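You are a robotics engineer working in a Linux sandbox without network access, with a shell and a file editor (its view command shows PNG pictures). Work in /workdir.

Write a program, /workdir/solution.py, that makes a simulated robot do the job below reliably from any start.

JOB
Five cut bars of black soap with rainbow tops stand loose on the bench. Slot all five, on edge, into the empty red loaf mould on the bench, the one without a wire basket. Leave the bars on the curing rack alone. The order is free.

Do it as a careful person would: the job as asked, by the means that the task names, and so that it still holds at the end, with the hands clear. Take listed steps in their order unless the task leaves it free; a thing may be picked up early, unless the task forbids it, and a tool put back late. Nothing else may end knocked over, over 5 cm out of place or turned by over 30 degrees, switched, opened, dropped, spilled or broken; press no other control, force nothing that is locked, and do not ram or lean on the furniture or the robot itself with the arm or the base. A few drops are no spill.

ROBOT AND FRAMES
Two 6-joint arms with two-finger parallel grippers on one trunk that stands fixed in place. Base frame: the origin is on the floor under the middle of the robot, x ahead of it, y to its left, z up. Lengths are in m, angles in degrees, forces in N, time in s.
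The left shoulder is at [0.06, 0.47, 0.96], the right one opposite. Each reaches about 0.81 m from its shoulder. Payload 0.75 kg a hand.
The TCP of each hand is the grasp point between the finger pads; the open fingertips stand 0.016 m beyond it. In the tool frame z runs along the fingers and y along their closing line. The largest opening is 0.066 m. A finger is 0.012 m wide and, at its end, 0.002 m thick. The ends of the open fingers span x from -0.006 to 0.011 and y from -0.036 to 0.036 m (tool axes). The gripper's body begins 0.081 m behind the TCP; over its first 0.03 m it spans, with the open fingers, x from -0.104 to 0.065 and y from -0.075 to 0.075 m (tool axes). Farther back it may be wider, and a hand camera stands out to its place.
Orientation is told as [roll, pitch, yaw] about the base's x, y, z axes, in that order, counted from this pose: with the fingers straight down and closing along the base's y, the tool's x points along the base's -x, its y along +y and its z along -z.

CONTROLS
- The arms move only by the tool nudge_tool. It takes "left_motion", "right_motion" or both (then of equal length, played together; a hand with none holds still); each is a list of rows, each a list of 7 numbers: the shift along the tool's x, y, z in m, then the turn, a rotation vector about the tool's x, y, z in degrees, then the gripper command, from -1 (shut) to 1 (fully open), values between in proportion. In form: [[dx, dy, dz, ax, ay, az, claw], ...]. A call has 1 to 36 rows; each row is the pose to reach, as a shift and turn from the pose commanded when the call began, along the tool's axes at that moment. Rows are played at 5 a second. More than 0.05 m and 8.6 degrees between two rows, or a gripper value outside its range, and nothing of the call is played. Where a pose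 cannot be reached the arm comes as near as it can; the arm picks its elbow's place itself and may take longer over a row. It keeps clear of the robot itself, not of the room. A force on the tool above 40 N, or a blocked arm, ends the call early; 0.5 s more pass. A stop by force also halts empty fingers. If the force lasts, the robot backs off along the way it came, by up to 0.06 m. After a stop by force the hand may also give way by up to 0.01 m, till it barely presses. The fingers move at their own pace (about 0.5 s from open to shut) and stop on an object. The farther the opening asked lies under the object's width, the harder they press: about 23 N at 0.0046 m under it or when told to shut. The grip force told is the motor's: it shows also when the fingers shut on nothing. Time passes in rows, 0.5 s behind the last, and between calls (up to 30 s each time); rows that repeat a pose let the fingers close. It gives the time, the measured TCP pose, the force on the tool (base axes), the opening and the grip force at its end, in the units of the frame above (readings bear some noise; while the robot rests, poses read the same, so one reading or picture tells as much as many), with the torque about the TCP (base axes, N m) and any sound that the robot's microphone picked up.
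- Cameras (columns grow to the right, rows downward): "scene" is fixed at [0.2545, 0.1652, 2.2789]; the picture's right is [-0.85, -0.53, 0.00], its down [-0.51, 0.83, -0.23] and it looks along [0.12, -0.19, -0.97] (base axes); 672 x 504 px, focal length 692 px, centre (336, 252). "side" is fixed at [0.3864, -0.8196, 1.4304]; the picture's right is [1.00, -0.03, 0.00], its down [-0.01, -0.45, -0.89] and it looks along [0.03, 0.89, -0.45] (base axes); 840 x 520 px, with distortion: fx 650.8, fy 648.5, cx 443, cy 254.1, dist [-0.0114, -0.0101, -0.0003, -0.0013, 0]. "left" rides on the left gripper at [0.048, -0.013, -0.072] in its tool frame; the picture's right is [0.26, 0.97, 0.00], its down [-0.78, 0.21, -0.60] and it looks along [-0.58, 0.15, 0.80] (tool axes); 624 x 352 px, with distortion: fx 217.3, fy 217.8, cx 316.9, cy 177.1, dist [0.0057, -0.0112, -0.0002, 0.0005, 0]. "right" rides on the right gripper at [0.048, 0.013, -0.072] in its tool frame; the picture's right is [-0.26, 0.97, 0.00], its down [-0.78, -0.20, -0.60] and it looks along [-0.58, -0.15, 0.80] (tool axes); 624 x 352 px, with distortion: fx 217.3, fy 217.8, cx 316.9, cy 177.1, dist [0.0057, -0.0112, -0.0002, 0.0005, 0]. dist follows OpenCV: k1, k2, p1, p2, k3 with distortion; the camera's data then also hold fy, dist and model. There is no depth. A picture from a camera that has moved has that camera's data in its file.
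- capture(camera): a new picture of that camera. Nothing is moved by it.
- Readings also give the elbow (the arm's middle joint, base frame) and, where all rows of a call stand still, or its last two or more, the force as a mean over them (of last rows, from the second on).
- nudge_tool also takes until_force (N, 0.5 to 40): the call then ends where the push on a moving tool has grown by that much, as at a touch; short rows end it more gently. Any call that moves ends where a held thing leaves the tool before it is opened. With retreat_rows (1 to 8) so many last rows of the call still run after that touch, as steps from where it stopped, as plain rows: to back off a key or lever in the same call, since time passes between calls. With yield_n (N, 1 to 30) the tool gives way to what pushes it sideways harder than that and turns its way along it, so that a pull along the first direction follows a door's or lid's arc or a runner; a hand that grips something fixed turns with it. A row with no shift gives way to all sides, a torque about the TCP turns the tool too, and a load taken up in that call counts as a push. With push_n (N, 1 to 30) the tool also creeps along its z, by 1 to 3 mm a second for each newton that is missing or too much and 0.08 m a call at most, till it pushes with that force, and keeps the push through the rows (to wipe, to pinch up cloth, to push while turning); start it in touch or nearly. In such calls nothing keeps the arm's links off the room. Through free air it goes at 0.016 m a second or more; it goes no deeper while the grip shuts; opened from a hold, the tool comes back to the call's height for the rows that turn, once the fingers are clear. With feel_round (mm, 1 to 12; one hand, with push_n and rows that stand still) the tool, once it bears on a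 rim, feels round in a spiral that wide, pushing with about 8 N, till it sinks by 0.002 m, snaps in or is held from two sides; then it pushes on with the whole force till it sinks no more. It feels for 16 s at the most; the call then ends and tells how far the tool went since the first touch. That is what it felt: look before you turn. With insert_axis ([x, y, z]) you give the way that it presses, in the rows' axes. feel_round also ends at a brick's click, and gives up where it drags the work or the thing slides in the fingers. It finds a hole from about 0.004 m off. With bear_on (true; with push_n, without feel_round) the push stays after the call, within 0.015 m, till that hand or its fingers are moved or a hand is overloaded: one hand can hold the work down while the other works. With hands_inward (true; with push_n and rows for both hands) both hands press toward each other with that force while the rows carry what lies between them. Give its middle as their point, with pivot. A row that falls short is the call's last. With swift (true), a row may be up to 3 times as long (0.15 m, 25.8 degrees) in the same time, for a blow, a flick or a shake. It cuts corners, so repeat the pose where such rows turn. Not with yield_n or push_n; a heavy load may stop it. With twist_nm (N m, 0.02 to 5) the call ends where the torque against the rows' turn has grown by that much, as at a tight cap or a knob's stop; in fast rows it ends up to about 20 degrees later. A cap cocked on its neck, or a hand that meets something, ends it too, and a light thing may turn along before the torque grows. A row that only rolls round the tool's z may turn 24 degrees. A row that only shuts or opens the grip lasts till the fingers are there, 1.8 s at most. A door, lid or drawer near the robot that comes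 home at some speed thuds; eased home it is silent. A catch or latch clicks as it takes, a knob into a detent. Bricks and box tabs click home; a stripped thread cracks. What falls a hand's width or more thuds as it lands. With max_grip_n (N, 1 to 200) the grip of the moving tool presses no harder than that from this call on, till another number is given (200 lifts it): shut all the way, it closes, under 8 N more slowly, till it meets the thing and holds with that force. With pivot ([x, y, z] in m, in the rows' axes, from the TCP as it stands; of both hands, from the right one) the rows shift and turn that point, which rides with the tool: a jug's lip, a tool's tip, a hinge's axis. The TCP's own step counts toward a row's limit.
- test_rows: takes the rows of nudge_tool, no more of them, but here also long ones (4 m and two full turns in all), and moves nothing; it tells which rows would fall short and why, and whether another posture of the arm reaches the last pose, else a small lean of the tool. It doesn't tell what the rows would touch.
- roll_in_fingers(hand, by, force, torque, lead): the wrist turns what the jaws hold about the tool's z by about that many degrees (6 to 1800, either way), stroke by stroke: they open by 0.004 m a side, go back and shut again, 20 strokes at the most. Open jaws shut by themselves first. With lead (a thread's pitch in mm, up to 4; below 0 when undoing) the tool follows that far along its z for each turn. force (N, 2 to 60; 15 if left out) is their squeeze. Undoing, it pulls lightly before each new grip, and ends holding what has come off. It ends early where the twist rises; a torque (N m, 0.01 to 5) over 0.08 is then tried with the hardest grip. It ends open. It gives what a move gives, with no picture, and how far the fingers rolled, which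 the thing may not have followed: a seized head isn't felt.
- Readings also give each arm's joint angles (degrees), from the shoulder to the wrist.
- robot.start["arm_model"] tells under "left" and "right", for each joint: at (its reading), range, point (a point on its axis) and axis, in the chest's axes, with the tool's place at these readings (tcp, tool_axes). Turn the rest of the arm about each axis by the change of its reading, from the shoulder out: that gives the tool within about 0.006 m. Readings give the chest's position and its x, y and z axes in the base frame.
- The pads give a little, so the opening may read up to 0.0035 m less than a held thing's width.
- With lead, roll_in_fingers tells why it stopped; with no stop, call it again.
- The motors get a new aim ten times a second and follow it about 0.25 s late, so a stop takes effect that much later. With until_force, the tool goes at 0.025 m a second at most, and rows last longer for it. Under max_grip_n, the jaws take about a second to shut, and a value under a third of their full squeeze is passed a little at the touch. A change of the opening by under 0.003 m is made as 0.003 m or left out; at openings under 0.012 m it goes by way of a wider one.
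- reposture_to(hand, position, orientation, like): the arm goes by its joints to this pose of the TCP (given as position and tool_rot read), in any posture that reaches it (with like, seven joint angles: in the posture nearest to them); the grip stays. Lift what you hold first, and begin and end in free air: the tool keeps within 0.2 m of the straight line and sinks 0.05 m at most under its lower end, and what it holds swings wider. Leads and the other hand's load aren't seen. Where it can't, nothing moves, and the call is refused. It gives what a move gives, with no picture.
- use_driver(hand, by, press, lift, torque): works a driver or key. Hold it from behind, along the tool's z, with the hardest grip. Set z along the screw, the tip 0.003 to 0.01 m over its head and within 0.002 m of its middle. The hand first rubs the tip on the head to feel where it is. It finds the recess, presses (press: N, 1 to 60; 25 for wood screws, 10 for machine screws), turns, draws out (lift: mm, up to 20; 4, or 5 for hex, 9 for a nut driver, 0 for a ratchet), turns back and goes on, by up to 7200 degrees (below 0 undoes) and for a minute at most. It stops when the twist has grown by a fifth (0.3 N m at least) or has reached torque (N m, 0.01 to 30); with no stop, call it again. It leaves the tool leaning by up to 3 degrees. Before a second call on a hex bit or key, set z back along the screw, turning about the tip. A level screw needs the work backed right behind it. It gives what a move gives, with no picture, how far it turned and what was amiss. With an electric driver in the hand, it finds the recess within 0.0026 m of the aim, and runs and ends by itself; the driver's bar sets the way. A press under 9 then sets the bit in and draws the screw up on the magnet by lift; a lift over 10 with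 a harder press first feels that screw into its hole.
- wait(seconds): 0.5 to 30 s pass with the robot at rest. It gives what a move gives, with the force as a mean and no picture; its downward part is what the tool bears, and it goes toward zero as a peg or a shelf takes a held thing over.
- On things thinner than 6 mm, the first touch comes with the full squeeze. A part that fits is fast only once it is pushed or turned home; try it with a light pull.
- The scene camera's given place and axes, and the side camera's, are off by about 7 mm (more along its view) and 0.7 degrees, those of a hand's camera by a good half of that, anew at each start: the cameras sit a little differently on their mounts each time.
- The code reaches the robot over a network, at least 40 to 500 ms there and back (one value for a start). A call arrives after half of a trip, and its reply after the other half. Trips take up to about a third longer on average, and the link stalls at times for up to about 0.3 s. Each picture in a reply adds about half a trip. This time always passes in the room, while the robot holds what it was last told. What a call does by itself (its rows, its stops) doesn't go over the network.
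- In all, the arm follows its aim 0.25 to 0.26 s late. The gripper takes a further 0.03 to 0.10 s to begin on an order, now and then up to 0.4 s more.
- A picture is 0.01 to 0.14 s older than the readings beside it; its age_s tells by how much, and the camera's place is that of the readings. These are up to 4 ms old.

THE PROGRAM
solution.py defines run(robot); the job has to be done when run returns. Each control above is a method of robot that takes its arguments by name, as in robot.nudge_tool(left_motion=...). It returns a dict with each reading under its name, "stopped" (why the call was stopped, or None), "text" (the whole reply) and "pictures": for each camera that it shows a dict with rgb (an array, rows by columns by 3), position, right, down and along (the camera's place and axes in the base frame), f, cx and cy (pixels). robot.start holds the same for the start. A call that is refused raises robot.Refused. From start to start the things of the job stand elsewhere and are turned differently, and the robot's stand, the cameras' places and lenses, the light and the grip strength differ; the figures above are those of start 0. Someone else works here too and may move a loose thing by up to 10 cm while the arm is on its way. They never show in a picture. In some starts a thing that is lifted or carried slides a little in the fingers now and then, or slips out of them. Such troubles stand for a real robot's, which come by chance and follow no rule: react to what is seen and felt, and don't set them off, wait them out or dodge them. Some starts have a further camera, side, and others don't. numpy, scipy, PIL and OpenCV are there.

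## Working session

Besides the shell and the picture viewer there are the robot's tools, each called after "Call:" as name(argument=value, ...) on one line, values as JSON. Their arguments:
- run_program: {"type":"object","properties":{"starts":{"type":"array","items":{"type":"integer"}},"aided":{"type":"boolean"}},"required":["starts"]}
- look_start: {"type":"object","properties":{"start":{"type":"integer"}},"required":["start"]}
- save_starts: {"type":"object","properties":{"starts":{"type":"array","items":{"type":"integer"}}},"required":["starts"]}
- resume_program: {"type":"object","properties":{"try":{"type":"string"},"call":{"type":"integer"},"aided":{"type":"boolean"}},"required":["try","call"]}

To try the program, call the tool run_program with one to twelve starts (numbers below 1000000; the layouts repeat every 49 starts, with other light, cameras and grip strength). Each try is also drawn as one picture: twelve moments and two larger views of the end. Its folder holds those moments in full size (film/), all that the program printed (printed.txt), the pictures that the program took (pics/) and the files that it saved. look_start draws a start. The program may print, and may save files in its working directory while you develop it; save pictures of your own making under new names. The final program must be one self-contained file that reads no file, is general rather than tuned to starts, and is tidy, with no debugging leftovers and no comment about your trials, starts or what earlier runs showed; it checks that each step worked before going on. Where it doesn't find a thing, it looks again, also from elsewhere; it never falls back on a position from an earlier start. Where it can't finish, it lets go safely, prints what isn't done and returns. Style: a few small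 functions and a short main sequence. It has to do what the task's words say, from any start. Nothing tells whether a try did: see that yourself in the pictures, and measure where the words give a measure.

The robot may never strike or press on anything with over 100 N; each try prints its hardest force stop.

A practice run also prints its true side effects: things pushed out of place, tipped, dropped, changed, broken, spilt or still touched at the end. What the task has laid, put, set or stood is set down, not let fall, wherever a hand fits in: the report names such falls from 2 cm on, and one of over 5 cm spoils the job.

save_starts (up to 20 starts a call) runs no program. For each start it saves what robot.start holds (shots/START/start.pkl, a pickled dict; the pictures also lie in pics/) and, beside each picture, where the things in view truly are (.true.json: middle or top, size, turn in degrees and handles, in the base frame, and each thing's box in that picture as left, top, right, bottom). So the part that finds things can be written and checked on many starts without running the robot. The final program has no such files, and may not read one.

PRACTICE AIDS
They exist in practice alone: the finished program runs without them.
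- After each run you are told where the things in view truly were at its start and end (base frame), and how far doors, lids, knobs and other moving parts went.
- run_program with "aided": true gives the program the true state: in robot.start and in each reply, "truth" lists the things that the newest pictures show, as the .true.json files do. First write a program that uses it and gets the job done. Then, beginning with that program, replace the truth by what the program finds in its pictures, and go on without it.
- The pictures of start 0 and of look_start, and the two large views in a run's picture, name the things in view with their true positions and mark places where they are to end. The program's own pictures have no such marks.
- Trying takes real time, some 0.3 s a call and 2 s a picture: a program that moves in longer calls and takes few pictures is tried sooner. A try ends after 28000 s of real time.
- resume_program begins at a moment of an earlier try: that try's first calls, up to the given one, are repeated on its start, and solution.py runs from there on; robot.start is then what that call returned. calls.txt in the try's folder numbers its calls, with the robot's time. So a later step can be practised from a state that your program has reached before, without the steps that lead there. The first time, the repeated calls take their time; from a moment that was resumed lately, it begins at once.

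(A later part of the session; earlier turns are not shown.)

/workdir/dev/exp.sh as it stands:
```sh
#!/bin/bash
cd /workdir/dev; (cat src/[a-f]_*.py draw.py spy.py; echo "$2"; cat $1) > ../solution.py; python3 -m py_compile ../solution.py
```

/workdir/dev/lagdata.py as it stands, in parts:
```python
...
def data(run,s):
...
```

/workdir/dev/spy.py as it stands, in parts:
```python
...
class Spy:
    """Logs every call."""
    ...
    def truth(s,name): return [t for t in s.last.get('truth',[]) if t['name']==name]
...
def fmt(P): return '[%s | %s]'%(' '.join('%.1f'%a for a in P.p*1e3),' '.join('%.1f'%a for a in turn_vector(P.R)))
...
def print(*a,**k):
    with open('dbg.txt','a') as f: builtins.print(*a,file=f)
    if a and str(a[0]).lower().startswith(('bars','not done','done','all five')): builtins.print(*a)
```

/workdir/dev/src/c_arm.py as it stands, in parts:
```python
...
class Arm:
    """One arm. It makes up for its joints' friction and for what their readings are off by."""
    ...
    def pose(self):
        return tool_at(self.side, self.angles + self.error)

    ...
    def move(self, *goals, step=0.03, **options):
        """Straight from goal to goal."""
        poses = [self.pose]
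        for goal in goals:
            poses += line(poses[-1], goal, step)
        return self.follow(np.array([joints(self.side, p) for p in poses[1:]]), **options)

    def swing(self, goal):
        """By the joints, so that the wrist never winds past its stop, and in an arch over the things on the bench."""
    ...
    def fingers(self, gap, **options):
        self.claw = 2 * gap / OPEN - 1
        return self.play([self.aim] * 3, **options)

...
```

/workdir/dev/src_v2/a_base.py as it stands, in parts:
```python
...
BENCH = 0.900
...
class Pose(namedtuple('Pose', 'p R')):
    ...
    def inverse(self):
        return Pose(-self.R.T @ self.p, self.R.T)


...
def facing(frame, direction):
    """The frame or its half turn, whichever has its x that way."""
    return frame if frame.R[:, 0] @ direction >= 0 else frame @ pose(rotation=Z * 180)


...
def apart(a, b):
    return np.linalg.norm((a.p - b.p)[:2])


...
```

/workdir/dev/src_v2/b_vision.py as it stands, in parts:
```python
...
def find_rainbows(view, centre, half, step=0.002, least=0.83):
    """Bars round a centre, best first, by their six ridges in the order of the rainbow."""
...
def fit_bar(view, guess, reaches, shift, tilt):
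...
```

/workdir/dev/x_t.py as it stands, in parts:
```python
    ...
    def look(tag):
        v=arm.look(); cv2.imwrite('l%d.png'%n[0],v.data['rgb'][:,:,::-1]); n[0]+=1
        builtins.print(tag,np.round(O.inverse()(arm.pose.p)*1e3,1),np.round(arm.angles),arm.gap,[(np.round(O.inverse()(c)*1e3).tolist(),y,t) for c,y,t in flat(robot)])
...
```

```bash
cd /workdir; cat dev/src/c_arm.py dev/src/d_plan.py
```

```text
# ---------------------------------------------------------------- the arms

SHOULDER = {'left': np.array([0.06, 0.47, 0.96]), 'right': np.array([0.06, -0.47, 0.96])}
UPPER_ARM, FOREARM, HAND = 0.3059, 0.300, 0.1997
JOINT_RANGE = np.array([[-170, -85, 3, -170, -100, -173], [170, 78, 160, 170, 124, 173]])
JOINT_DOUBT = np.array([1.2, 0.7, 0.7, 2.5, 2.5, 2.5])      # degrees by which the readings may be off
FRICTION = np.array([0.12, 0.1, 0.41, 0.14, 0.19, 0.16])     # degrees by which a joint trails its command
SAG = np.array([0, 3.8, 1.0, 4.5, 3.7, 0])                  # and sinks, for each metre of the hand's leverage
OPEN = 0.066
# The two edges of an open finger that its camera sees against the background: start, end, outward direction.
FINGER_EDGES = np.array([[(0.0100, 0.0336, 0.012), (0.0166, 0.0475, -0.02), (1, 1, 0)],
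                         [(-0.0006, 0.0324, 0.012), (-0.0116, 0.0353, -0.02), (-1, -1, 0)]])


def joints(side, tool):
    """Angles from the shoulder to the wrist that put the tool there, or nearest to it."""
    wrist = tool.p - HAND * tool.R[:, 2] - SHOULDER[side]
    d = min(np.linalg.norm(wrist), UPPER_ARM + FOREARM - 0.002)
    heading, slope = np.arctan2(wrist[1], wrist[0]), np.arctan2(np.hypot(*wrist[:2]), wrist[2])
    upper = slope - np.arccos((UPPER_ARM ** 2 + d * d - FOREARM ** 2) / (2 * UPPER_ARM * d))
    fore = slope + np.arccos((FOREARM ** 2 + d * d - UPPER_ARM ** 2) / (2 * FOREARM * d))
    hand = Rotation.from_euler('ZY', [heading, fore]).inv() * Rotation.from_matrix(tool.R)
    return np.degrees([heading, upper, fore - upper, *hand.as_euler('ZYZ')])


def tool_at(side, q):
    upper, fore = (Rotation.from_euler('ZY', [q[0], a], degrees=True).as_matrix() for a in (q[1], q[1] + q[2]))
    R = fore @ Rotation.from_euler('ZYZ', q[3:], degrees=True).as_matrix()
    return Pose(SHOULDER[side] + UPPER_ARM * upper[:, 2] + FOREARM * fore[:, 2] + HAND * R[:, 2], R)


def lag(side, q, way):
    """How far from their commands the joints come to rest after turning this way."""
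    heights = np.array([tool_at(side, q + d)(Z * -0.1)[2] for d in np.eye(7, 6)])
    lever = np.degrees(heights[6] - heights[:6])
    shoulder = np.eye(6)[1]
    return SAG * lever - 0.38 * shoulder - way * (FRICTION + 2.2 * shoulder * abs(lever))


def line(a, b, step, angle=4):
    """Poses from a to b, without a."""
    rotation = turn_vector(b.R @ a.R.T)
    n = int(max(np.linalg.norm(b.p - a.p) / step, np.linalg.norm(rotation) / angle)) + 1
    return [Pose(a.p + (b.p - a.p) * t, turn(rotation * t) @ a.R) for t in np.arange(1, n + 1) / n]


def finger_corners(gap):
    """The two fingers, each as the corners of a wedge in the tool frame."""
    wedge = [(x, gap / 2 + y, z) for xs, ys, z in (((-0.002, 0.011), (0, 0.003), 0.016), ((-0.029, 0.025), (0.007, 0.030), -0.047))
             for x in xs for y in ys]
    return [np.array(wedge) * (1, sign, 1) for sign in (1, -1)]


def hand_points(gap):
    """Points all over the fingers, the rail and the cameras' housings."""
    fingers = [np.linspace(f[:4], f[4:], 12).reshape(-1, 3) for f in finger_corners(gap)]
    rail = list(product((-0.022, 0.018), np.linspace(-0.075, 0.075, 9), [-0.074]))
    housings = [(x, y, z) for x, z in ((-0.04, -0.085), (-0.07, -0.1), (-0.103, -0.094), (-0.118, -0.118), (0.06, -0.075))
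                for y in (-0.024, 0, 0.024)]
    return np.vstack([*fingers, rail, housings])


class Arm:
    """One arm. It makes up for its joints' friction and for what their readings are off by."""

    def __init__(self, robot, side):
        self.robot, self.side = robot, side
        self.error, self.mount = np.zeros(6), pose()
        self.claw, self.held, self.imprint = 1.0, None, None
        self.bias, self.way = np.zeros(6), np.zeros(6)
        self.rest(robot.start)

    def read(self, reply):
        R = Rotation.from_euler('xyz', reply[self.side + '_tool_rot'], degrees=True).as_matrix()
        self.reading = Pose(np.array(reply[self.side + '_position']), R * (-1, 1, -1))
        self.angles = joints(self.side, self.reading)
        self.gap = reply[self.side + '_finger_gap']

    def rest(self, reply):
        """Command the arm to where it is, so that the pose from which its rows count is known."""
        self.read(reply)
        self.aim = self.reading
        try:
            self.read(self.robot.reposture_to(hand=self.side, position=reply[self.side + '_position'],
                                              orientation=reply[self.side + '_tool_rot'],
                                              like=reply[self.side + '_joint angles']))
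        except self.robot.Refused as e:
            print('   REFUSED', e)  #D
            pass

    @property
    def pose(self):
        return tool_at(self.side, self.angles + self.error)

    def play(self, aims, **options):
        """Run through these commanded poses; False if the arm was stopped or fell short."""
        for first in range(0, len(aims), 20):
            part = aims[first:first + 20]
            steps = [self.aim.inverse() @ aim for aim in part]
            rows = [[*s.p.tolist(), *turn_vector(s.R).tolist(), self.claw] for s in steps]
            reply = self.robot.nudge_tool(**{self.side + '_motion': rows}, **options)
            if reply['stopped'] or 'out of reach' in reply['text']:
                self.rest(reply)
                return False
            self.read(reply)
            self.aim = part[-1]
        return True

    def follow(self, path, learn=0.3):
        """Run through joint angles, each joint led by what it lags in the way that it turns."""
        at, aims = self.angles, [self.aim]
        for goal in path - self.error:
            moving = abs(goal - at) > 0.1
            self.way, at = np.where(moving, np.sign(goal - at), self.way), np.where(moving, goal, at)
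            command = (at - lag(self.side, at, self.way) - self.bias).clip(*JOINT_RANGE)
            aims += line(aims[-1], tool_at(self.side, command), 0.045, 8)
        done = self.play(aims[1:] + aims[-1:])
        if done:
            self.bias += learn * np.clip(self.angles - at, -1, 1)
        return done

    def move(self, *goals, step=0.03, **options):
        """Straight from goal to goal."""
        poses = [self.pose]
        for goal in goals:
            poses += line(poses[-1], goal, step)
        return self.follow(np.array([joints(self.side, p) for p in poses[1:]]), **options)

    def swing(self, goal):
        """By the joints, so that the wrist never winds past its stop, and in an arch over the things on the bench."""
        a, b = self.angles + self.error, joints(self.side, goal)
        t = np.linspace(0, 1, int(np.linalg.norm((b - a) * (1.2, 1.2, 1, 0.9, 0.9, 0.9)) / 6) + 2)
        points = hand_points(self.gap)
        if self.held:
            points = np.vstack([points, self.held(box_corners(BAR))])
        for arch in range(0, 30, 3):
            path = a + np.outer(t, b - a) - np.outer(arch * np.sqrt(abs(np.sin(np.pi * t))), np.eye(6)[1])
            heights = [tool_at(self.side, q)(points)[:, 2].min() for q in path]
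            if min(heights) >= min(heights[0], heights[-1], BENCH + 0.145) - 0.001:
                break
        return self.follow(path[1:])

    def park(self):
        """Out to the side, clear of the bench and of the view from above."""
        self.swing(tool_at(self.side, [70 * np.sign(SHOULDER[self.side][1]), -5, 85, 0, 92, np.clip(self.angles[5], -160, 160)]))

    def fingers(self, gap, **options):
        self.claw = 2 * gap / OPEN - 1
        return self.play([self.aim] * 3, **options)

    def look(self):
        view = View(self.robot.capture(camera=self.side)['pictures'][self.side])
        view.camera = self.pose @ self.mount @ self.reading.inverse() @ view.camera
        for corners in finger_corners(self.gap):
            view.hide(self.pose(corners))
        return view

    def find_fingers(self, views):
        """Work out how the camera sits from the open fingers' outlines in pictures that it took, the last from here."""
        view = View(views[-1].data)
        view.camera = self.reading.inverse() @ view.camera
        dark = np.min([v.dark for v in views], axis=0)
        edges = [edge * (1, sign, 1) for edge in FINGER_EDGES for sign in (1, -1)]
        fingers, marks = fit(view, pose(), lambda f, reach: edge_marks(view, f, edges, dark, view.free, reach, 0.003),
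                             (14, 8, 4, 2), 0.003, 0.3)
        print('   fingers', self.side, fmt(fingers), len(marks))  #D
        if len(marks) > 25:
            self.mount = fingers.inverse()

    def take(self, bar):
        """Note how a bar lies in the fingers that have just shut on it."""
        view, held = self.look(), self.pose.inverse() @ bar
        held = Pose(np.zeros(3), align(held.R[:, 1], Y * np.sign(held.R[1, 1]))) @ held
        bar, marks = fit_bar(view, self.pose @ (held + -Y * held.p[1]), (8, 5, 3, 2), 0.003, 0.3)
        self.held, self.imprint = self.pose.inverse() @ bar, imprint(view, bar)
        shot('take', view, [(bar, BAR, marks)])  #D

    def track(self, view):
        """Follow the held bar as it slides and turns between the pads; False if it doesn't show there."""
        tool = self.pose

        def slid(x):
            return pose((x[0] / 1000, 0, x[1] / 1000), Y * x[2]) @ self.held

        def mismatch(x):
            now = imprint(view, tool @ slid(x))
            return ((now - self.imprint) ** 2).sum() / ((now ** 2).sum() + (self.imprint ** 2).sum() + 1)

        start = min(product(range(-12, 13, 4), range(-8, 17, 4), range(-40, 41, 8)), key=mismatch)
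        best = minimize(mismatch, start, method='Nelder-Mead',
                        options=dict(initial_simplex=start + 3 * np.eye(4, 3), xatol=0.05, fatol=1e-4))
        print('      track', np.round(best.x, 1), round(best.fun, 2), 'gap', self.gap)  #D
        if best.fun < 0.3:
            self.held = slid(best.x)
        view.hide((tool @ self.held)(box_corners(BAR_BOX + Y * 0.002)))
        return best.fun < 0.3


# ---------------------------------------------------------------- planning

TIP = 10                    # degrees by which one end of a bar leads into the mould
# Places along the mould in the order of filling, each with the bar's lean away from the one before.
SLOT_ROWS = (((0.097, 6), (0.050, 6), (0.003, 6), (-0.044, 6), (-0.097, 0)),
             ((0.077, 10), (0.036, 10), (-0.005, 10), (-0.046, 10), (-0.098, 0)),
             ((0.060, 14), (0.024, 14), (-0.012, 14), (-0.048, 14), (-0.099, 0)))
HOLDS = list(product((12, 18, 25, 32, 39, 45), (0.060, 0.068)))      # the tool's tilt, and its height on the bar
RELAY = 7                   # the cost of first setting a bar down elsewhere

Grip = namedtuple('Grip', 'side way tool gap')


def clearance(points, boxes):
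    least = 1.0
    for frame, size in boxes:
        out = abs(frame.inverse()(points) - Z * size[2] / 2) - size / 2
        least = min(least, (np.linalg.norm(np.maximum(out, 0), axis=1) + np.minimum(out.max(1), 0)).min())
    return least


def obstacles(bars, but=None):
    return [(bar, BAR_BOX) for bar in bars if bar is not but]


def long_walls(mould):
    thickness = (MOULD[1] - HOLLOW[1]) / 2
    return [(mould @ pose(Y * sign * (HOLLOW[1] + thickness) / 2), np.array([MOULD[0], thickness, MOULD[2]])) for sign in (1, -1)]


def crowding(tool, gap, boxes, room=0.010):
    return (max(room - clearance(tool(hand_points(gap)), boxes), 0) / 0.006) ** 2


def stretch(side, tool):
    return np.linalg.norm(tool.p - HAND * tool.R[:, 2] - SHOULDER[side])


def strain(side, tool):
    """0 for an easy pose, above 1 for a hard one, infinite beyond the arm's range."""
    d = stretch(side, tool)
    if d > 0.602:
        return np.inf
    q = joints(side, tool)
    return np.inf if abs(q[5]) > 169 or not 15 < q[4] < 120 else (max(d - 0.55, 0) / 0.033) ** 3


def within_reach(side, tool):
    """The pose, drawn level towards the shoulder as far as need be."""
    inward = unit((SHOULDER[side] - tool.p + HAND * tool.R[:, 2]) * (1, 1, 0))
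    return next((tool + inward * d for d in np.arange(0, 0.3, 0.003) if stretch(side, tool + inward * d) < 0.592), tool)


def hold(tilt, height, lean=0, twist=0):
    """The tool in the frame of a bar whose x points to the wrist. The more it tilts, the farther along it grips."""
    along = -0.004 - 0.0005 * max(tilt - 15, 0)
    return pose((along, 0, height), Z * twist) @ pose(rotation=X * lean) @ pose(rotation=Y * (180 + tilt))


def in_slot(mould, slot, side, height=0.0, tip=0.0, play=0.0005):
    """A bar in its slot, its x to the wrist. The end that tips down (+: the wrist's) is this high over the floor
    and has this much play to its wall."""
    along, lean = slot
    frame = facing(mould @ pose((along, 0, FLOOR), Z * 90), SHOULDER[side] - mould.p)
    away = np.sign(frame.R[:, 1] @ mould.R[:, 0])
    end = -1 if tip < 0 else 1
    R = turn(Y * tip) @ turn(X * lean * away)
    corner = np.array([end, -away, 0]) * BAR / 2
    return frame @ Pose(np.array([end * (HOLLOW[1] / 2 - play), corner[1], height]) - R @ corner, R)


def placing_cost(side, tool, mould, slot, boxes=()):
    """How hard it is to reach a slot with the tool held so on the bar."""
    seated, *others = (in_slot(mould, slot, side, *way) @ tool for way in ((0, 0), (DEPTH + 0.008, TIP), (DEPTH - 0.02, 0)))
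    cost = max(strain(side, p) for p in (seated, *others))
    return cost if cost == np.inf else cost + crowding(seated, 0.033, boxes) + crowding(seated, 0.033, long_walls(mould), 0.007)


def best_grip(side, tilt, height, bar, boxes):
    """The cost of the easiest grip on a bar with this arm and hold, and that grip."""
    best = (np.inf, None)
    for lean, twist, way in product((0, 8, -8, 16, -16), (0, 12, -12), (bar.R[:, 0], -bar.R[:, 0])):
        cost = ((tilt - 26) / 16) ** 2 + (height - 0.06) * 90 + (lean / 9) ** 2 + abs(twist) / 15
        if cost < best[0]:
            tool = hold(tilt, height, lean, twist)
            cost += strain(side, facing(bar, way) @ tool + Z * 0.025)
        if cost < best[0]:
            for spare in (0, 0.007, 0.02):
                gap = 0.035 + 0.0002 * (abs(lean) + abs(twist)) + spare
                total = cost + crowding(facing(bar, way) @ tool, gap, boxes) + 0.004 / (spare + 0.004)
                best = min(best, (total, Grip(side, way, tool, gap)), key=lambda b: b[0])
    return best


def plan(bars, rows):
    """Of rows of slots, each with its mould, the easiest to fill, and the bar and grip to begin with."""
    ways = list(product(SHOULDER, HOLDS))
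    solid = [(rows[0][0], MOULD)]
    now = [[best_grip(side, *held, bar, obstacles(bars, bar) + solid) for side, held in ways] for bar in bars]
    later = np.array([[best_grip(side, *held, bar, solid)[0] for side, held in ways] for bar in bars])
    grip_costs = np.array([[cost for cost, _ in grips] for grips in now])
    plans = []
    for mould, slots in rows:
        first = grip_costs + [[placing_cost(side, hold(*held), mould, slots[0], obstacles(bars, bar)) for side, held in ways]
                              for bar in bars]
        table = [first] + [later + [placing_cost(side, hold(*held), mould, slot) for side, held in ways] for slot in slots[1:]]
        table = np.array(table).min(2)
        relay = RELAY + np.minimum(grip_costs.min(1), 100) + table.min(1, keepdims=True).clip(0, 30)
        slot_order, bar_order = linear_sum_assignment(np.minimum(table, relay)[:len(bars)])
        k = bar_order[0]
        direct = table[0, k] < relay[0, k]
        grip = now[k][(first if direct else grip_costs)[k].argmin()][1]
        cost = np.minimum(table, relay)[slot_order, bar_order].sum() + 0.25 * slots[0][1] + (mould.R[0, 0] < -0.5)
        plans.append((cost, mould, slots, bars[k], grip, direct))
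    return min(plans, key=lambda p: p[0])[1:]


def spare_place(side, tool, bench, slot):
    """A bare place on the bench for the bar in the hand, from which it's easy to take it to its slot."""
    boxes = obstacles(bench.bars) + [(bench.mould, MOULD)]
    takers = sorted((placing_cost(s, hold(*held), bench.mould, slot), s, held) for s, held in product(SHOULDER, HOLDS[4:10:2]))[:3]
    best = (np.inf, None)
    for x, y, yaw in product(np.arange(0.35, 0.53, 0.025), np.arange(-0.3, 0.31, 0.025), range(0, 360, 20)):
        place = pose((x, y, BENCH), Z * yaw)
        cost = strain(side, place @ tool + Z * 0.025)
        if cost < best[0] and clearance(place(flat_grid((0, 0), BAR[:2] / 2, 0, 0.0125).reshape(-1, 3)), boxes) > 0.03:
            again = [(more, s, place @ pose(rotation=Z * half) @ hold(*held)) for more, s, held in takers for half in (0, 180)]
            cost += min(min(more + strain(s, t + Z * 0.025), 50) + crowding(t, 0.05, boxes, 0.02) for more, s, t in again)
            cost += crowding(place @ tool, 0.04, boxes, 0.025) + 20 * (not is_bare(bench.view, place))
            best = min(best, (cost, place), key=lambda b: b[0])
    return best[1]
```

```bash
cd /workdir; cat dev/src/e_steps.py; cat dev/spy.py dev/show.py dev/m.py
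```

```text
# ---------------------------------------------------------------- the steps

def is_in(mould, bar):
    return np.all(abs(mould.inverse()(bar.p)[:2]) < HOLLOW[:2] / 2)


class Bench:
    """The mould and the bars as last seen from above."""

    def __init__(self, robot):
        self.robot = robot
        self.offset = np.zeros(3)           # from where the scene camera sees a thing to where the hands find it
        self.view, self.mould, self.bars, self.slotted = None, None, [], []

    def survey(self):
        view = self.view = View(self.robot.capture(camera='scene')['pictures']['scene'])
        view.camera += self.offset
        mould, score = find_red_box(view, (0.42, 0), (0.25, 0.4), np.arange(-90, 90, 4))
        mould = fit_mould(view, mould, (10, 6, 4), (0.03, 0.03, 0), (0, 0, 8))[0]
        self.mould = facing(mould, self.mould.R[:, 0] if self.mould else X)
        bars = find_rainbows(view, (0.42, 0), (0.33, 0.6))
        self.slotted = [bar for bar in bars if is_in(mould, bar)]
        self.bars = [bar for bar in bars if not is_in(mould, bar) and is_cut(view, bar)]
        shot('scene', view, [(mould, MOULD, None)] + [(b, BAR, None) for b in self.bars + self.slotted])  #D
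        print('SURVEY call', self.robot.n, 'score %.2f' % score, 'loose', len(self.bars), 'in', len(self.slotted), 'offset', np.round(self.offset * 1e3))  #D
        return score > 0.35


def viewpoint(side, mould, azimuth):
    """Where a hand points at the mould from so many degrees beside its shoulder and has it across its picture."""
    inward = turn(Z * azimuth) @ unit((mould.p - SHOULDER[side]) * (1, 1, 0))
    pointing = unit(0.9 * inward - Z)
    along = mould.R[:, 0] * np.sign(mould.R[:, 0] @ np.cross(Z, inward))
    across = unit(along - pointing * (along @ pointing))
    tool = Pose(mould(Z * MOULD[2]) - 0.21 * pointing, np.array([np.cross(across, pointing), across, pointing]).T)
    ways = [tool @ pose(rotation=Z * (half - 15 * np.sign(SHOULDER[side][1]))) for half in (0, 180)]
    return within_reach(side, min(ways, key=lambda way: abs(abs(joints(side, way)[5]) - 100)))


def search_mould(view, near, tilt):
    guess = find_red_box(view, near.p, (0.13, 0.13), heading(near) + np.arange(-30, 31, 3))[0]
    return fit_mould(view, guess, (24, 16, 10, 6, 3, 2), 0.02, (tilt, tilt, 4))


def calibrate(bench, arms):
    """Look at the mould from several sides with each hand, and work out what the joints' readings are off by."""
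    sightings = []
    for k, arm in enumerate(arms):
        views = []
        for azimuth in (-35, 0, 35):
            arm.swing(viewpoint(arm.side, bench.mould, azimuth))
            views.append(arm.look())
            seen, marks = search_mould(views[-1], bench.mould, 4)
            shot('cal', views[-1], [(seen, MOULD, marks)])  #D
            print('   cal', arm.side, len(marks), fmt(bench.mould.inverse() @ seen), np.round(arm.angles))  #D
            if len(marks) > 90:
                sightings.append((k, arm.angles, (arm.pose @ arm.mount).inverse() @ seen))
        arm.find_fingers(views)
        arm.park()

    def misses(x):
        rim = bench.mould @ pose((*x[12:14] * 0.015, MOULD[2]), Z * x[14])
        errors = x[:12].reshape(2, 6) * JOINT_DOUBT
        seen = [rim.inverse() @ tool_at(arms[k].side, q + errors[k]) @ arms[k].mount @ mould for k, q, mould in sightings]
        return np.concatenate([x, *(np.r_[s(Z * MOULD[2]) / 0.002, turn_vector(s.R) / 0.4] for s in seen)])

    x = least_squares(misses, np.zeros(15), loss='soft_l1').x
    for arm, error in zip(arms, x[:12].reshape(2, 6)):
        arm.error = error * JOINT_DOUBT
    bench.offset += bench.mould.R[:, :2] @ x[12:14] * 0.015
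    print('   errors', [np.round(a.error, 1) for a in arms], 'mould', np.round(bench.mould.p + bench.offset, 3), 'rms', np.round(np.sqrt((misses(x)[15:].reshape(-1, 6) ** 2).mean(1)), 1))  #D


def pick(bench, arm, bar, grip):
    """Look at a bar from close by, grip it from above and lift it."""
    def tool(height=0):
        return facing(bar, grip.way) @ grip.tool + Z * height

    arm.claw = 1.0
    arm.swing(within_reach(arm.side, tool(0.085)))
    view = arm.look()
    near = [b for b in find_rainbows(view, bar.p, (0.05, 0.05), 0.001) if b.R[:, 0] @ bar.R[:, 0] > 0.97]
    if not near or apart(near[0], bar) > 0.02:
        shot('hover_none', view, [(bar, BAR, None)])  #D
        print('   hover: none', [fmt(bar.inverse() @ b) for b in near])  #D
        return False
    seen, marks = fit_bar(view, near[0], (6, 3, 2), (0.005, 0.005, 0.002), (0, 0, 2))
    shot('hover', view, [(seen, BAR, marks)])  #D
    print('   hover', fmt(bar.inverse() @ seen), len(marks))  #D
    bench.bars = [other for other in bench.bars if other is not bar]
    bar = seen
    arm.fingers(grip.gap)
    arm.move(within_reach(arm.side, tool(0.065)), tool(0.04))
    view = arm.look()
    seen, marks = fit_bar(view, bar, (6, 3, 2), 0.002, (0, 0, 1))
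    shot('near', view, [(seen, BAR, marks)])  #D
    print('   near', fmt(bar.inverse() @ seen), len(marks), 'tool', fmt(tool(0.04).inverse() @ arm.pose))  #D
    bar = seen
    arm.move(tool(), step=0.012, learn=0)
    print('   down', np.round(facing(bar, grip.way).R.T @ (arm.pose.p - tool().p) * 1e3, 1))  #D
    if arm.pose.p[2] - tool().p[2] < 0.006:
        arm.fingers(0)
        if 0.021 < arm.gap < 0.030:
            arm.take(bar)
            print('   take', fmt(grip.tool @ facing(arm.held, -X)), 'gap', arm.gap, 'y %.1f' % (arm.held(Z * RIDGE_Z)[1] * 1e3))  #D
        else:
            arm.fingers(grip.gap)
    arm.move(arm.pose + Z * 0.04, within_reach(arm.side, arm.pose + Z * 0.125))
    return bool(arm.held)


def holding(arm):
    """Whether the bar is still between the fingers."""
    if arm.held and arm.gap < 0.015:
        print('   LOST')  #D
        arm.held = None
    return bool(arm.held)


def let_go(arm, shift=0):
    arm.fingers(0.034)
    arm.held = None
    arm.move(arm.pose + shift + Z * 0.035, within_reach(arm.side, arm.pose + shift + Z * 0.11), step=0.015, learn=0)


def insert(bench, arm, slot):
    """Dip one end of the held bar into the mould, lay it against its wall, swing the other end in and lower the bar."""
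    def tool(height, tip=0, play=0.0005, at=slot):
        return in_slot(mould, at, arm.side, height, tip, play) @ facing(arm.held, -X).inverse()

    def sight(tag, search=False):
        view = arm.look()
        if not (holding(arm) and arm.track(view)):
            shot(tag + '_untracked', view, [])  #D
            return None
        seen, marks = search_mould(view, mould, 0.5) if search else fit_mould(view, mould, (10, 5, 3, 2), 0.005, (0.5, 0.5, 1.5))
        shot(tag, view, [(seen, MOULD, marks), (arm.pose @ arm.held, BAR, None)])  #D
        print('  ', tag, fmt(mould.inverse() @ seen), len(marks))  #D
        return upright(seen, MOULD[2])

    def state(tag):  #D
        report(bench, arm, tag, in_slot(mould, slot, arm.side), mould)  #D

    mould = bench.mould
    arm.swing(within_reach(arm.side, tool(0.15, at=(slot[0] * 0.3, 0))))
    mould = sight('high', True)
    for tip in (TIP, TIP, -TIP):
        if not mould or placing_cost(arm.side, facing(arm.held, -X).inverse(), mould, slot) > 40:
            return False
        arm.move(within_reach(arm.side, tool(DEPTH + 0.04, tip, 0.006)), tool(DEPTH + 0.015, tip, 0.006), step=0.02)
        mould = sight('low')
        if not mould:
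            break
        arm.move(tool(DEPTH + 0.007, tip, 0.006), step=0.005)
        state('pre ')  #D
        arm.move(tool(DEPTH - 0.005, tip, 0.006), step=0.005, learn=0)
        state('dip ')  #D
        arm.move(tool(DEPTH - 0.005, tip, -0.002), tool(DEPTH - 0.007, tip * 0.2, -0.002), tool(DEPTH - 0.022), step=0.003, learn=0)
        state('in  ')  #D
        view = arm.look()
        tracked = arm.track(view)
        shot('in', view, [(mould, MOULD, None), (arm.pose @ arm.held, BAR, None)])  #D
        miss = in_slot(mould, slot, arm.side, DEPTH - 0.022).inverse() @ arm.pose @ facing(arm.held, -X)
        print('   miss', fmt(miss))  #D
        if tracked and miss.p[2] < 0.009 and abs(turn_vector(miss.R)[1]) < 5:
            arm.move(tool(-0.003), step=0.008, learn=0)
            state('down')  #D
            let_go(arm, mould.R[:, 0] * 0.0004 * slot[1])
            state('left')  #D
            return True
        arm.move(within_reach(arm.side, arm.pose + Z * 0.07), step=0.012, learn=0)
        mould = sight('again', True)
    arm.move(within_reach(arm.side, arm.pose + Z * 0.04))
    return False


def set_aside(bench, arm, slot):
    """Stand the held bar on a bare part of the bench."""
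    tool = facing(arm.held, -X).inverse()
    place = spare_place(arm.side, tool, bench, slot)
    print('   ASIDE', fmt(place))  #D
    arm.swing(within_reach(arm.side, place @ tool + Z * 0.12))
    arm.move(place @ tool + Z * 0.02)
    arm.move(place @ tool + Z * -0.008, step=0.005, learn=0)
    let_go(arm)


def run(robot):
    robot = Spy(robot)  #D
    arms = {side: Arm(robot, side) for side in SHOULDER}
    for arm in arms.values():
        arm.park()
    bench, slots = Bench(robot), None
    bench.survey()
    calibrate(bench, list(arms.values()))
    for _ in range(14):
        if not bench.survey() or not bench.bars or slots == ():
            break
        rows = [(bench.mould, slots)] if slots else [(bench.mould @ pose(rotation=Z * half), row)
                                                     for half in (0, 180) for row in SLOT_ROWS]
        bench.mould, row, bar, grip, direct = plan(bench.bars, rows)
        arm = arms[grip.side]
        print(' PLAN', grip.side, 'bar', np.round(bar.p[:2], 3), 'grip', fmt(grip.tool @ pose(rotation=Y * 180)), 'gap %.3f' % grip.gap, 'slot', row[0], 'direct' if direct else 'RELAY')  #D
        if pick(bench, arm, bar, grip):
            if direct and holding(arm) and insert(bench, arm, row[0]):
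                slots = row[1:]
            elif holding(arm):
                set_aside(bench, arm, row[0])
        arm.park()
    robot.save()  #D
    print('bars in the mould:', len(bench.slotted))


import pickle
class Spy:
    """Logs every call."""
    def __init__(s,robot):
        s.robot=robot; s.start=robot.start; s.Refused=robot.Refused; s.log=[('start',None,robot.start)]; s.last=dict(robot.start); s.n=0
    def __getattr__(s,name):
        def call(**k):
            r=getattr(s.robot,name)(**k); s.n+=1; s.last.update(r); s.log.append((name,k,r))
            if r.get('stopped'): print('   STOP',s.n,r['stopped'])
            extra=[l for l in r.get('text','').split('\n') if l and not l.startswith(('left_','right_','left joints','right joints','chest','clock','force stops'))and 'stops so far' not in l]
            if extra and name!='capture': print('   TEXT',s.n,' '.join(extra)[:200])
            return r
        return call
    def save(s): pickle.dump(s.log,open('log.pkl','wb'))
    def truth(s,name): return [t for t in s.last.get('truth',[]) if t['name']==name]
_shots=[0]
def shot(tag,view,items):
    _shots[0]+=1
    cv2.imwrite('v%03d_%s.jpg'%(_shots[0],tag),overlay(view,items)[:,:,::-1])
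def fmt(P): return '[%s | %s]'%(' '.join('%.1f'%a for a in P.p*1e3),' '.join('%.1f'%a for a in turn_vector(P.R)))
def report(bench,arm,tag,slot,mould):
    robot=bench.robot; o=['    ',tag]
    if arm.held: o+=['est',fmt(slot.inverse()@arm.pose@facing(arm.held,-X))]
    B=robot.truth('bar of rainbow soap'); M=robot.truth('empty loaf mould')
    if B and M:
        b=min(B,key=lambda t:np.linalg.norm(t['centre']-arm.pose.p+Z*0.02)); m=M[0]
        F=facing(pose(m['centre'],Z*m['yaw']),mould.R[:,0]); q=F.inverse()(b['centre'])
        o+=['true along %d across %d z %d tilt %s yaw %d'%(q[0]*1e3,round(q[1]*1e3*np.sign(F.R[:,1]@slot.R[:,0])),round((b['centre'][2]-0.942)*1e3),b.get('tilt'),(b['yaw']-m['yaw'])%180-90),'M',m['centre'],m['yaw']]
    print(*o)
import builtins
def print(*a,**k):
    with open('dbg.txt','a') as f: builtins.print(*a,file=f)
    if a and str(a[0]).lower().startswith(('bars','not done','done','all five')): builtins.print(*a)
import sys,glob,cv2
sys.path.insert(0,'/workdir/dev')
from mont import mont
run=glob.glob('/workdir/runs/%s*'%sys.argv[1])[0]; f=sorted(glob.glob(run+'/v*.jpg'))
sel=[x for x in f if any(a in x.split('/')[-1] for a in sys.argv[2].split(','))]
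a,b=(int(x) for x in sys.argv[3].split(':')) if len(sys.argv)>3 else (0,99)
ims=[]
for x in sel[a:b]:
    i=cv2.imread(x)[:,:,::-1].copy(); i=cv2.resize(i,None,fx=704/i.shape[0],fy=704/i.shape[0]); cv2.putText(i,x.split('/')[-1],(10,40),0,1.3,(255,255,0),3); ims.append(i)
mont(ims,3 if len(ims)>4 else 2,'/tmp/z.png',0.5 if len(ims)>4 else 0.7)
import sys,glob,cv2
from mont import mont
f=sorted(glob.glob('/workdir/runs/%s*/%s'%(sys.argv[1],sys.argv[2])))
mont([cv2.imread(x)[:,:,::-1].copy() for x in f],int(sys.argv[3]),'/tmp/z.png',float(sys.argv[4]))
```

View /workdir/start0/pics/000_scene.png

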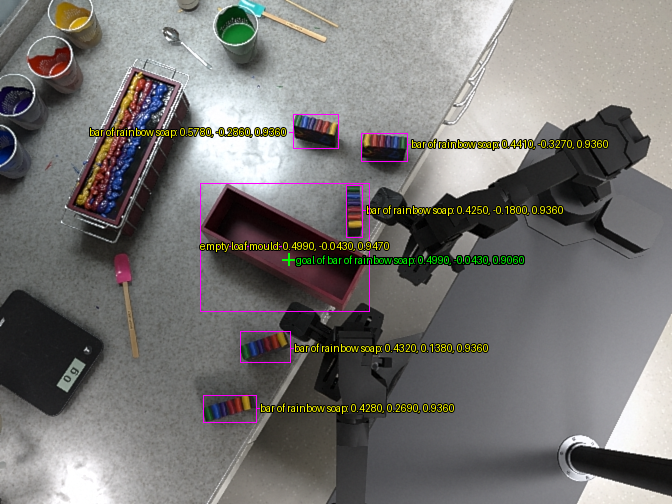

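View /workdir/start0/pics/000_side.png

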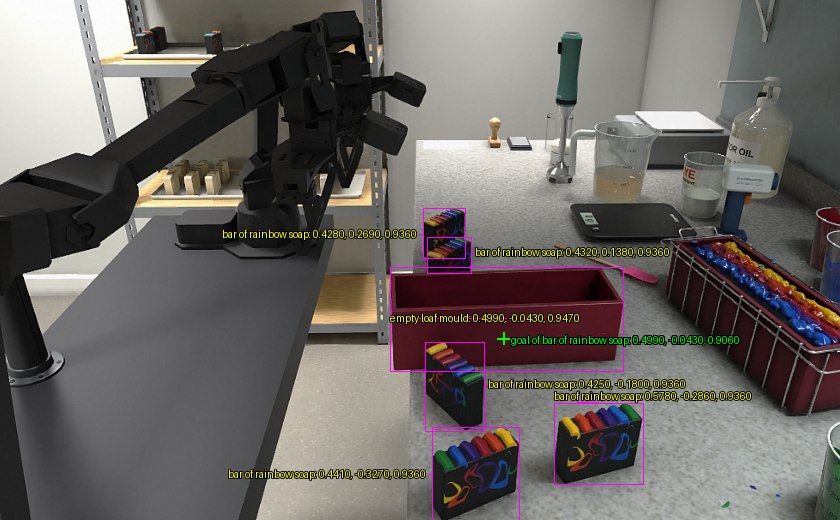

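```bash
cd /workdir; cat dev/x_head.py dev/x_b.py; ls runs; cat dev/draw.py; nproc; python3 -c "import mujoco" 
```

```text
def setup(robot):
    arm=Arm(robot,'left'); arm.error=np.array([1.0,0.5,-0.1,0.2,-0.1,-0.5]); arm.mount=pose((-0.001,0.0017,0.0038)).inverse()
    return arm
def flat(robot):
    return [(t['centre'],t['yaw'],t['tilt']) for t in robot.truth('bar of rainbow soap') if t['centre'][1]>0.1 and t['centre'][0]>0.33]
def run(robot):
    robot=Spy(robot); arm=setup(robot)
    c,yaw,_=flat(robot)[0]
    F=facing(pose((c[0],c[1],BENCH),Z*(yaw+90)),-X)   # x outward over the foot
    O=F@pose((0.036,0,0))
    n=[0]
    def look(tag):
        v=arm.look(); cv2.imwrite('l%d.png'%n[0],v.data['rgb'][:,:,::-1]); n[0]+=1
        builtins.print(tag,np.round(O.inverse()(arm.pose.p)*1e3,1),np.round(arm.angles),arm.gap,[(np.round(O.inverse()(c)*1e3).tolist(),y,t) for c,y,t in flat(robot)])
    # O: x outward over the foot, z up
    def tool(theta,c,up=0,gap=0.062):
        R=turn(Y*(theta-BETA))@turn(Z*YAW)@turn(Y*180)
        sg=np.sign(R[0,1])
        B=turn(Y*theta)@np.array([-D,0,0.026])+Z*(up-c)
        return O@Pose(B-R@np.array([0.003,sg*gap/2,0.016]),R)
    arm.claw=1.0
    arm.swing(tool(0,0,0.06,0.066)); arm.move(tool(0,0,0.02,0.066)); arm.move(tool(0,C,0,0.066),step=0.004,learn=0); look('press')
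    arm.fingers(SHUT,max_grip_n=GRIP); look('shut')
    for a in range(0,80,10):
        arm.move(*[tool(t,C) for t in (a+2.5,a+5,a+7.5,a+10)],learn=0); look(a+10)
        if flat(robot)[0][2]>100-a: break
    arm.fingers(OPEN); arm.move(arm.pose@pose(Z*-0.04),step=0.01); look('end')
004_start22
005_start22
006_start18
007_start5
008_start22
009_start22
010_start22
010_start5
011_start18
011_start22
011_start5
012_start22
013_start0
013_start1
013_start2
013_start3
014_start3
015_start3
016_start3
017_start3
018_start3
019_start3
020_start3
021_start1
021_start3
022_start0
022_start1
022_start22
022_start3
023_start1
023_start3
024_start3
025_start3
026_start3
027_start3
028_start3
def overlay(view, items, scale=2):
    im=cv2.resize((np.clip(view.rgb+(1-view.free[...,None])*[0,0,0.12],0,1)**0.7*255).astype(np.uint8),None,fx=scale,fy=scale,interpolation=cv2.INTER_CUBIC)
    def P(q): return tuple(int(round(a)) for a in ((q+0.5)*scale-0.5)*16)
    for frame,size,marks in items:
        C=box_corners(size)
        for a,b in product(C,C):
            if np.count_nonzero(a-b)==1 and (b-a).sum()>0:
                U=view.project(frame(np.linspace(a,b,12)))
                for u,v in zip(U,U[1:]): cv2.line(im,P(u),P(v),(0,255,255),1,cv2.LINE_AA,4)
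        if marks is not None:
            for m in marks: cv2.circle(im,P(m[3:5]),32,(255,255,0),-1,cv2.LINE_AA,4)
    return im
2
```

```bash
cd /workdir; ls runs/028_start3 runs/028_start3/pics | head -40; cat runs/028_start3/printed.txt | head; python3 - <<'E'
import json,glob
j=json.load(open(glob.glob('/workdir/dev/shots/3/pics/*scene*.true.json')[0])) if glob.glob('/workdir/dev/shots/3/pics/*scene*.true.json') else json.load(open(glob.glob('/workdir/shots/3/pics/*scene*.true.json')[0]))
print(str(j)[:1500])
E
python3 - <<'E'
import cv2,numpy as np
ims=[cv2.imread('/workdir/runs/028_start3/l%d.png'%i) for i in range(2)]
ims=[cv2.resize((255*(i/255.)**0.6).astype(np.uint8)[60:300,160:480],None,fx=3,fy=3,interpolation=cv2.INTER_CUBIC) for i in ims]
cv2.imwrite('/tmp/z.png',np.hstack(ims))
E
```

```text
runs/028_start3:
calls.txt
film
film.png
l0.png
l1.png
l2.png
l3.png
l4.png
l5.png
pics
printed.txt
solution.py

runs/028_start3/pics:
025_left.json
025_left.png
031_left.json
031_left.png
034_left.json
034_left.png
036_left.json
036_left.png
038_left.json
038_left.png
041_left.json
041_left.png
044_left.json
044_left.png
press [-47.    2.3  43. ] [-36.  46.  50.  -2.  96.  82.] 0.0655 [([-40.0, 0.0, 19.0], -117.0, 102)]
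shut [-47.5   2.4  42.6] [-36.  46.  50.  -2.  96.  82.] 0.0559 [([-36.0, 0.0, 15.0], -117.0, 94)]
10 [-36.3   2.   39.7] [-37.  37.  65.  -1.  81.  81.] 0.0562 [([-29.0, 0.0, 13.0], -117.0, 90)]
20 [-27.9   2.4  42.5] [-38.  29.  77.   1.  68.  80.] 0.0562 [([-27.0, 0.0, 13.0], -118.0, 90)]
30 [-20.6   2.6  47.7] [-39.  22.  88.   4.  54.  78.] 0.0562 [([-27.0, 0.0, 13.0], -118.0, 90)]
end [-9.3  2.9 90.2] [-39.  17.  86.   3.  60.  78.] 0.0659 [([-22.0, -1.0, 13.0], -118.0, 90)]
{'time_s': 0.0, 'things': [{'name': 'bar of rainbow soap', 'centre': [0.289, 0.259, 0.936], 'size': [0.088, 0.026, 0.073], 'yaw': 170.0, 'tilt': 0, 'foot_top_z': [0.9, 0.972], 'box': [455, 217, 483, 271]}, {'name': 'spare mould', 'top': [0.352, 0.002, 0.906], 'size': [0.296, 0.089], 'yaw': 165.0}, {'name': 'bar of rainbow soap', 'centre': [0.28, -0.293, 0.936], 'size': [0.088, 0.026, 0.073], 'yaw': 117.0, 'tilt': 0, 'foot_top_z': [0.9, 0.972], 'box': [174, 306, 223, 355]}, {'name': 'bar of rainbow soap', 'centre': [0.392, 0.218, 0.936], 'size': [0.088, 0.026, 0.073], 'yaw': -116.0, 'tilt': 0, 'foot_top_z': [0.9, 0.972], 'box': [445, 284, 497, 311]}, {'name': 'bar of rainbow soap', 'centre': [0.375, -0.299, 0.936], 'size': [0.088, 0.026, 0.073], 'yaw': -118.0, 'tilt': 0, 'foot_top_z': [0.9, 0.972], 'box': [182, 366, 237, 392]}, {'name': 'bar of rainbow soap', 'centre': [0.481, -0.242, 0.936], 'size': [0.088, 0.026, 0.073], 'yaw': -133.0, 'tilt': 0, 'foot_top_z': [0.9, 0.972], 'box': [230, 406, 283, 442]}, {'name': 'empty loaf mould', 'centre': [0.352, 0.002, 0.947], 'size': [0.308, 0.104, 0.095], 'yaw': 165.0, 'tilt': 0, 'foot_top_z': [0.9, 0.995], 'box': [325, 230, 397, 401]}, {'name': 'pink spatula spoon', 'centre': [0.562, 0.258, 0.904], 'size': [0.21, 0.028, 0.009], 'yaw': -47.0, 'tilt': 1,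 'foot_top_z': [0.898, 0.91], 'handles': [[0.535, 0.287, 0.903]], 'box': [496, 328, 545, 429]}]}
```

View /tmp/z.png

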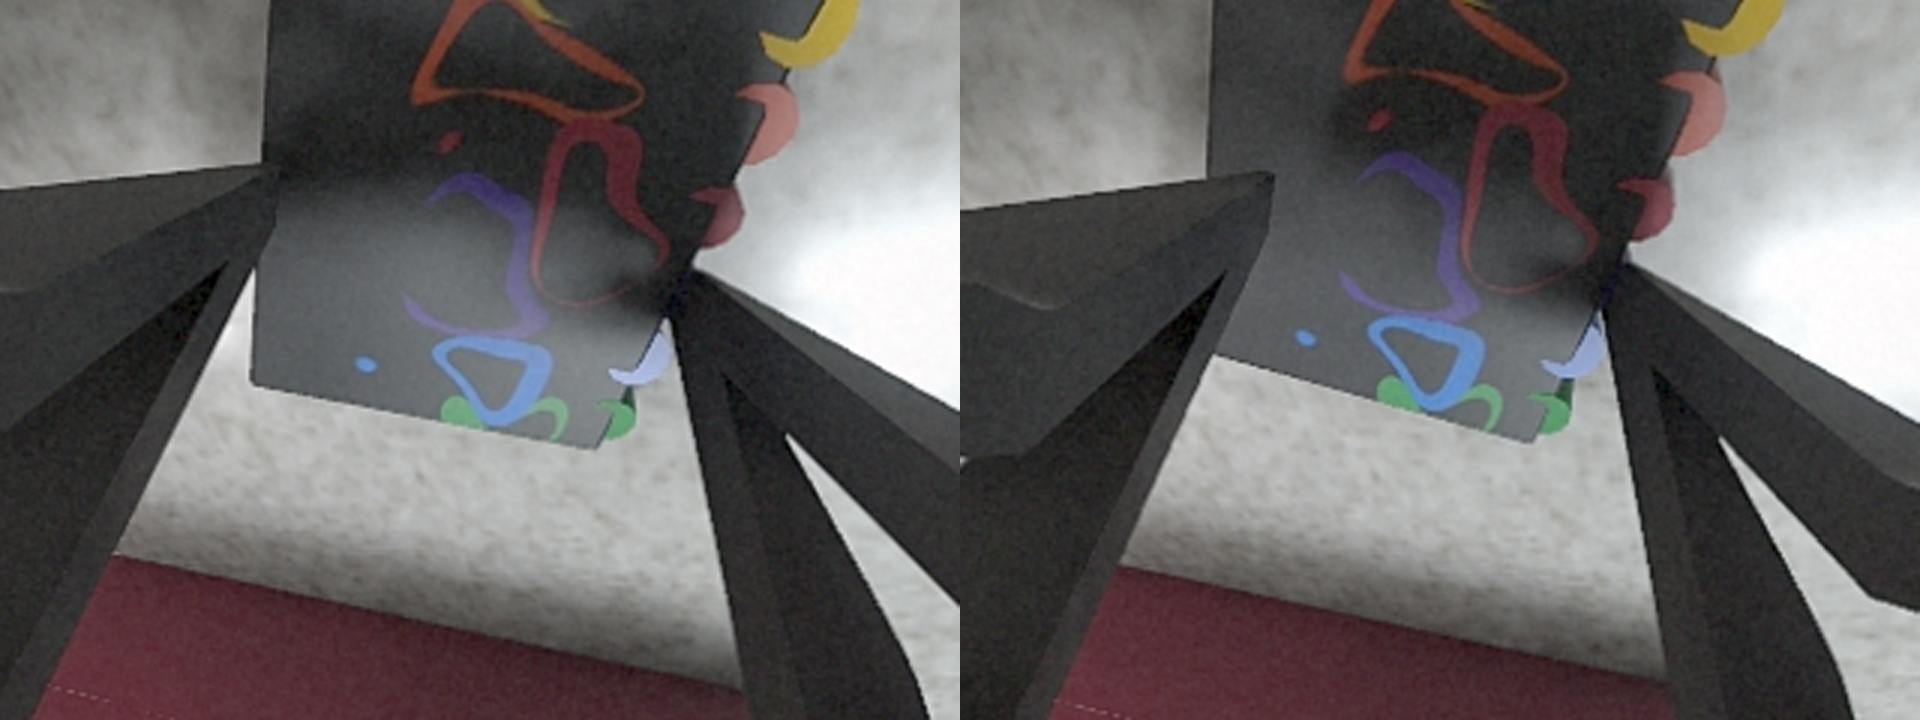

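```bash
cd /workdir/dev; cat > x_g.py <<'E'
def setup(robot):
    arm=Arm(robot,'left'); arm.error=np.array([1.0,0.5,-0.1,0.2,-0.1,-0.5]); arm.mount=pose((-0.001,0.0017,0.0038)).inverse()
    return arm
def run(robot):
    robot=Spy(robot); arm=setup(robot)
    def tr(): return [(t['centre'],t['yaw'],t['tilt']) for t in robot.truth('bar of rainbow soap') if t['centre'][1]>0.1 and t['tilt']<30]
    builtins.print(tr())
    c,yaw,_=tr()[0]
    bar=facing(pose((c[0],c[1],BENCH),Z*yaw),-X)
    def tool(z,x=0.0,tw=0): return bar@pose((x,0,z+0.016),Z*tw)@pose(rotation=Y*180)@pose(X*-0.004)
    arm.claw=1.0
    arm.swing(tool(0.14)); v=arm.look()
    b=min(find_rainbows(v,bar.p,(0.05,0.05),0.001),key=lambda b:apart(b,bar)); b=fit_bar(v,b,(6,3,2),(0.005,0.005,0.002),(0,0,2))[0]
    builtins.print('seen',fmt(bar.inverse()@facing(b,-X))); bar=facing(b,-X)
    arm.fingers(0.04)
    for z in (58,62,64,66,68,70,72,74):
        arm.move(tool(z/1000,0.0071),step=0.01); arm.fingers(0,max_grip_n=6); g=arm.gap
        builtins.print(z,np.round(bar.inverse()(arm.pose((0.004,0,0.016)))*1e3,1),g,robot.last['left_finger_force']); arm.fingers(0.04)
    arm.move(tool(0.09)); arm.move(tool(0.09,0,90)); 
    for z in (72,70,68,66):
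        arm.fingers(0.0545)
        arm.move(tool(z/1000,0,90),step=0.004,learn=0); p=np.round(bar.inverse()(arm.pose((0.004,0,0.016)))*1e3,1); arm.fingers(0.03,max_grip_n=6); g=arm.gap
        builtins.print(z,p,np.round(bar.inverse()(arm.pose((0.004,0,0.016)))*1e3,1),g,robot.last['left_finger_force'])
        v=arm.look(); cv2.imwrite('l%d.png'%z,v.data['rgb'][:,:,::-1])
        arm.fingers(0.0545); arm.move(tool(0.08,0,90))
    builtins.print(tr())
E
./exp.sh x_g.py ""
```

```text
(no output)
```

Call:
resume_program(try="019_start3", call=19, aided=true)

```text
start 3: the program ran to its end; ended at 136 s after 56 calls; force stops 0; side effects: none; picture: runs/029_start3/film.png
truly, at the start (base frame, m): bar of rainbow soap middle [0.289, 0.259, 0.936], turned 170.0 degrees; spare mould top [0.352, 0.002, 0.906], turned 165.0 degrees; bar of rainbow soap middle [0.28, -0.293, 0.936], turned 117.0 degrees; bar of rainbow soap middle [0.392, 0.218, 0.936], turned -116.0 degrees; bar of rainbow soap middle [0.375, -0.299, 0.936], turned -118.0 degrees; bar of rainbow soap middle [0.481, -0.242, 0.936], turned -133.0 degrees; empty loaf mould middle [0.352, 0.002, 0.947], turned 165.0 degrees; pink spatula spoon middle [0.562, 0.258, 0.904], turned -47.0 degrees
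truly, at the end (base frame, m): bar of rainbow soap middle [0.3, 0.253, 0.936], turned 170.0 degrees; spare mould top [0.352, 0.002, 0.906], turned 165.0 degrees; bar of rainbow soap middle [0.28, -0.293, 0.936], turned 117.0 degrees; bar of rainbow soap middle [0.438, 0.195, 0.913], turned -117.0 degrees; bar of rainbow soap middle [0.375, -0.299, 0.936], turned -118.0 degrees; bar of rainbow soap middle [0.481, -0.242, 0.936], turned -133.0 degrees; empty loaf mould middle [0.352, 0.002, 0.947], turned 165.0 degrees; lid middle [0.3, -1.005, 1.106], turned -110.0 degrees; pink spatula spoon middle [0.562, 0.258, 0.904], turned -47.0 degrees; soap trimming middle [0.373, -0.824, 0.906], turned -18.0 degrees; kitchen scale tare button middle [0.574, 0.37, 0.919], slid to -0.0 (shut 0.0, open 0.002); washing-up liquid middle [0.3, -1.005, 1.006], turned -110.0 degrees; soap trimming middle [0.402, -0.781, 0.904], turned -65.0 degrees; soap trimming middle [0.368, -0.913, 0.905], turned 76.0 degrees; soap trimming middle [0.401, -0.867, 0.904], turned 29.0 degrees; kitchen scale middle [0.66, 0.425, 0.909], turned -90.0 degrees
truly, parts that move: kitchen scale tare button slides from 0 (shut) to 2 (open) mm: -0 at the start, -0 to -0 on the way, -0 at the end
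[([0.289, 0.259, 0.936], 170.0, 0)]
seen [-4.8 -2.6 1.6 | 0.0 0.0 1.1]
58 [ 7.7  0.1 56.1] 0.0259 7.1
62 [ 6.3 -1.9 64.2] 0.0259 6.8
64 [ 7.2  0.7 64.4] 0.0259 6.6
66 [ 8.   0.1 67.8] 0.0241 6.2
68 [ 7.4  1.4 67.2] 0.0237 5.9
70 [ 6.7 -1.  72.1] 0.0 0.1
72 [ 6.8 -0.2 72.1] 0.0 0.0
74 [ 9.   0.2 77.3] 0.0 19.1
72 [-0.1  0.4 72. ] [-0.2 -0.6 70.3] 0.03 0.0
70 [-0.1  0.6 69.5] [-0.6  0.2 69.2] 0.0292 0.2
68 [-0.6  0.  69.3] [-0.   0.7 69.3] 0.0307 2.3
66 [-1.1 -0.6 69.2] [-0.1  1.  69.3] 0.0385 3.5
[([0.3, 0.253, 0.936], 170.0, 0)]
```

```bash
cd /workdir; python3 - <<'E'
import cv2,numpy as np
ims=[cv2.imread('/workdir/runs/029_start3/l%d.png'%i) for i in (72,70,68,66)]
ims=[cv2.resize((255*(i/255.)**0.6).astype(np.uint8)[60:240,170:470],None,fx=2.5,fy=2.5,interpolation=cv2.INTER_CUBIC) for i in ims]
cv2.imwrite('/tmp/z.png',np.vstack([np.hstack(ims[:2]),np.hstack(ims[2:])]))
E
```

```text
(no output)
```

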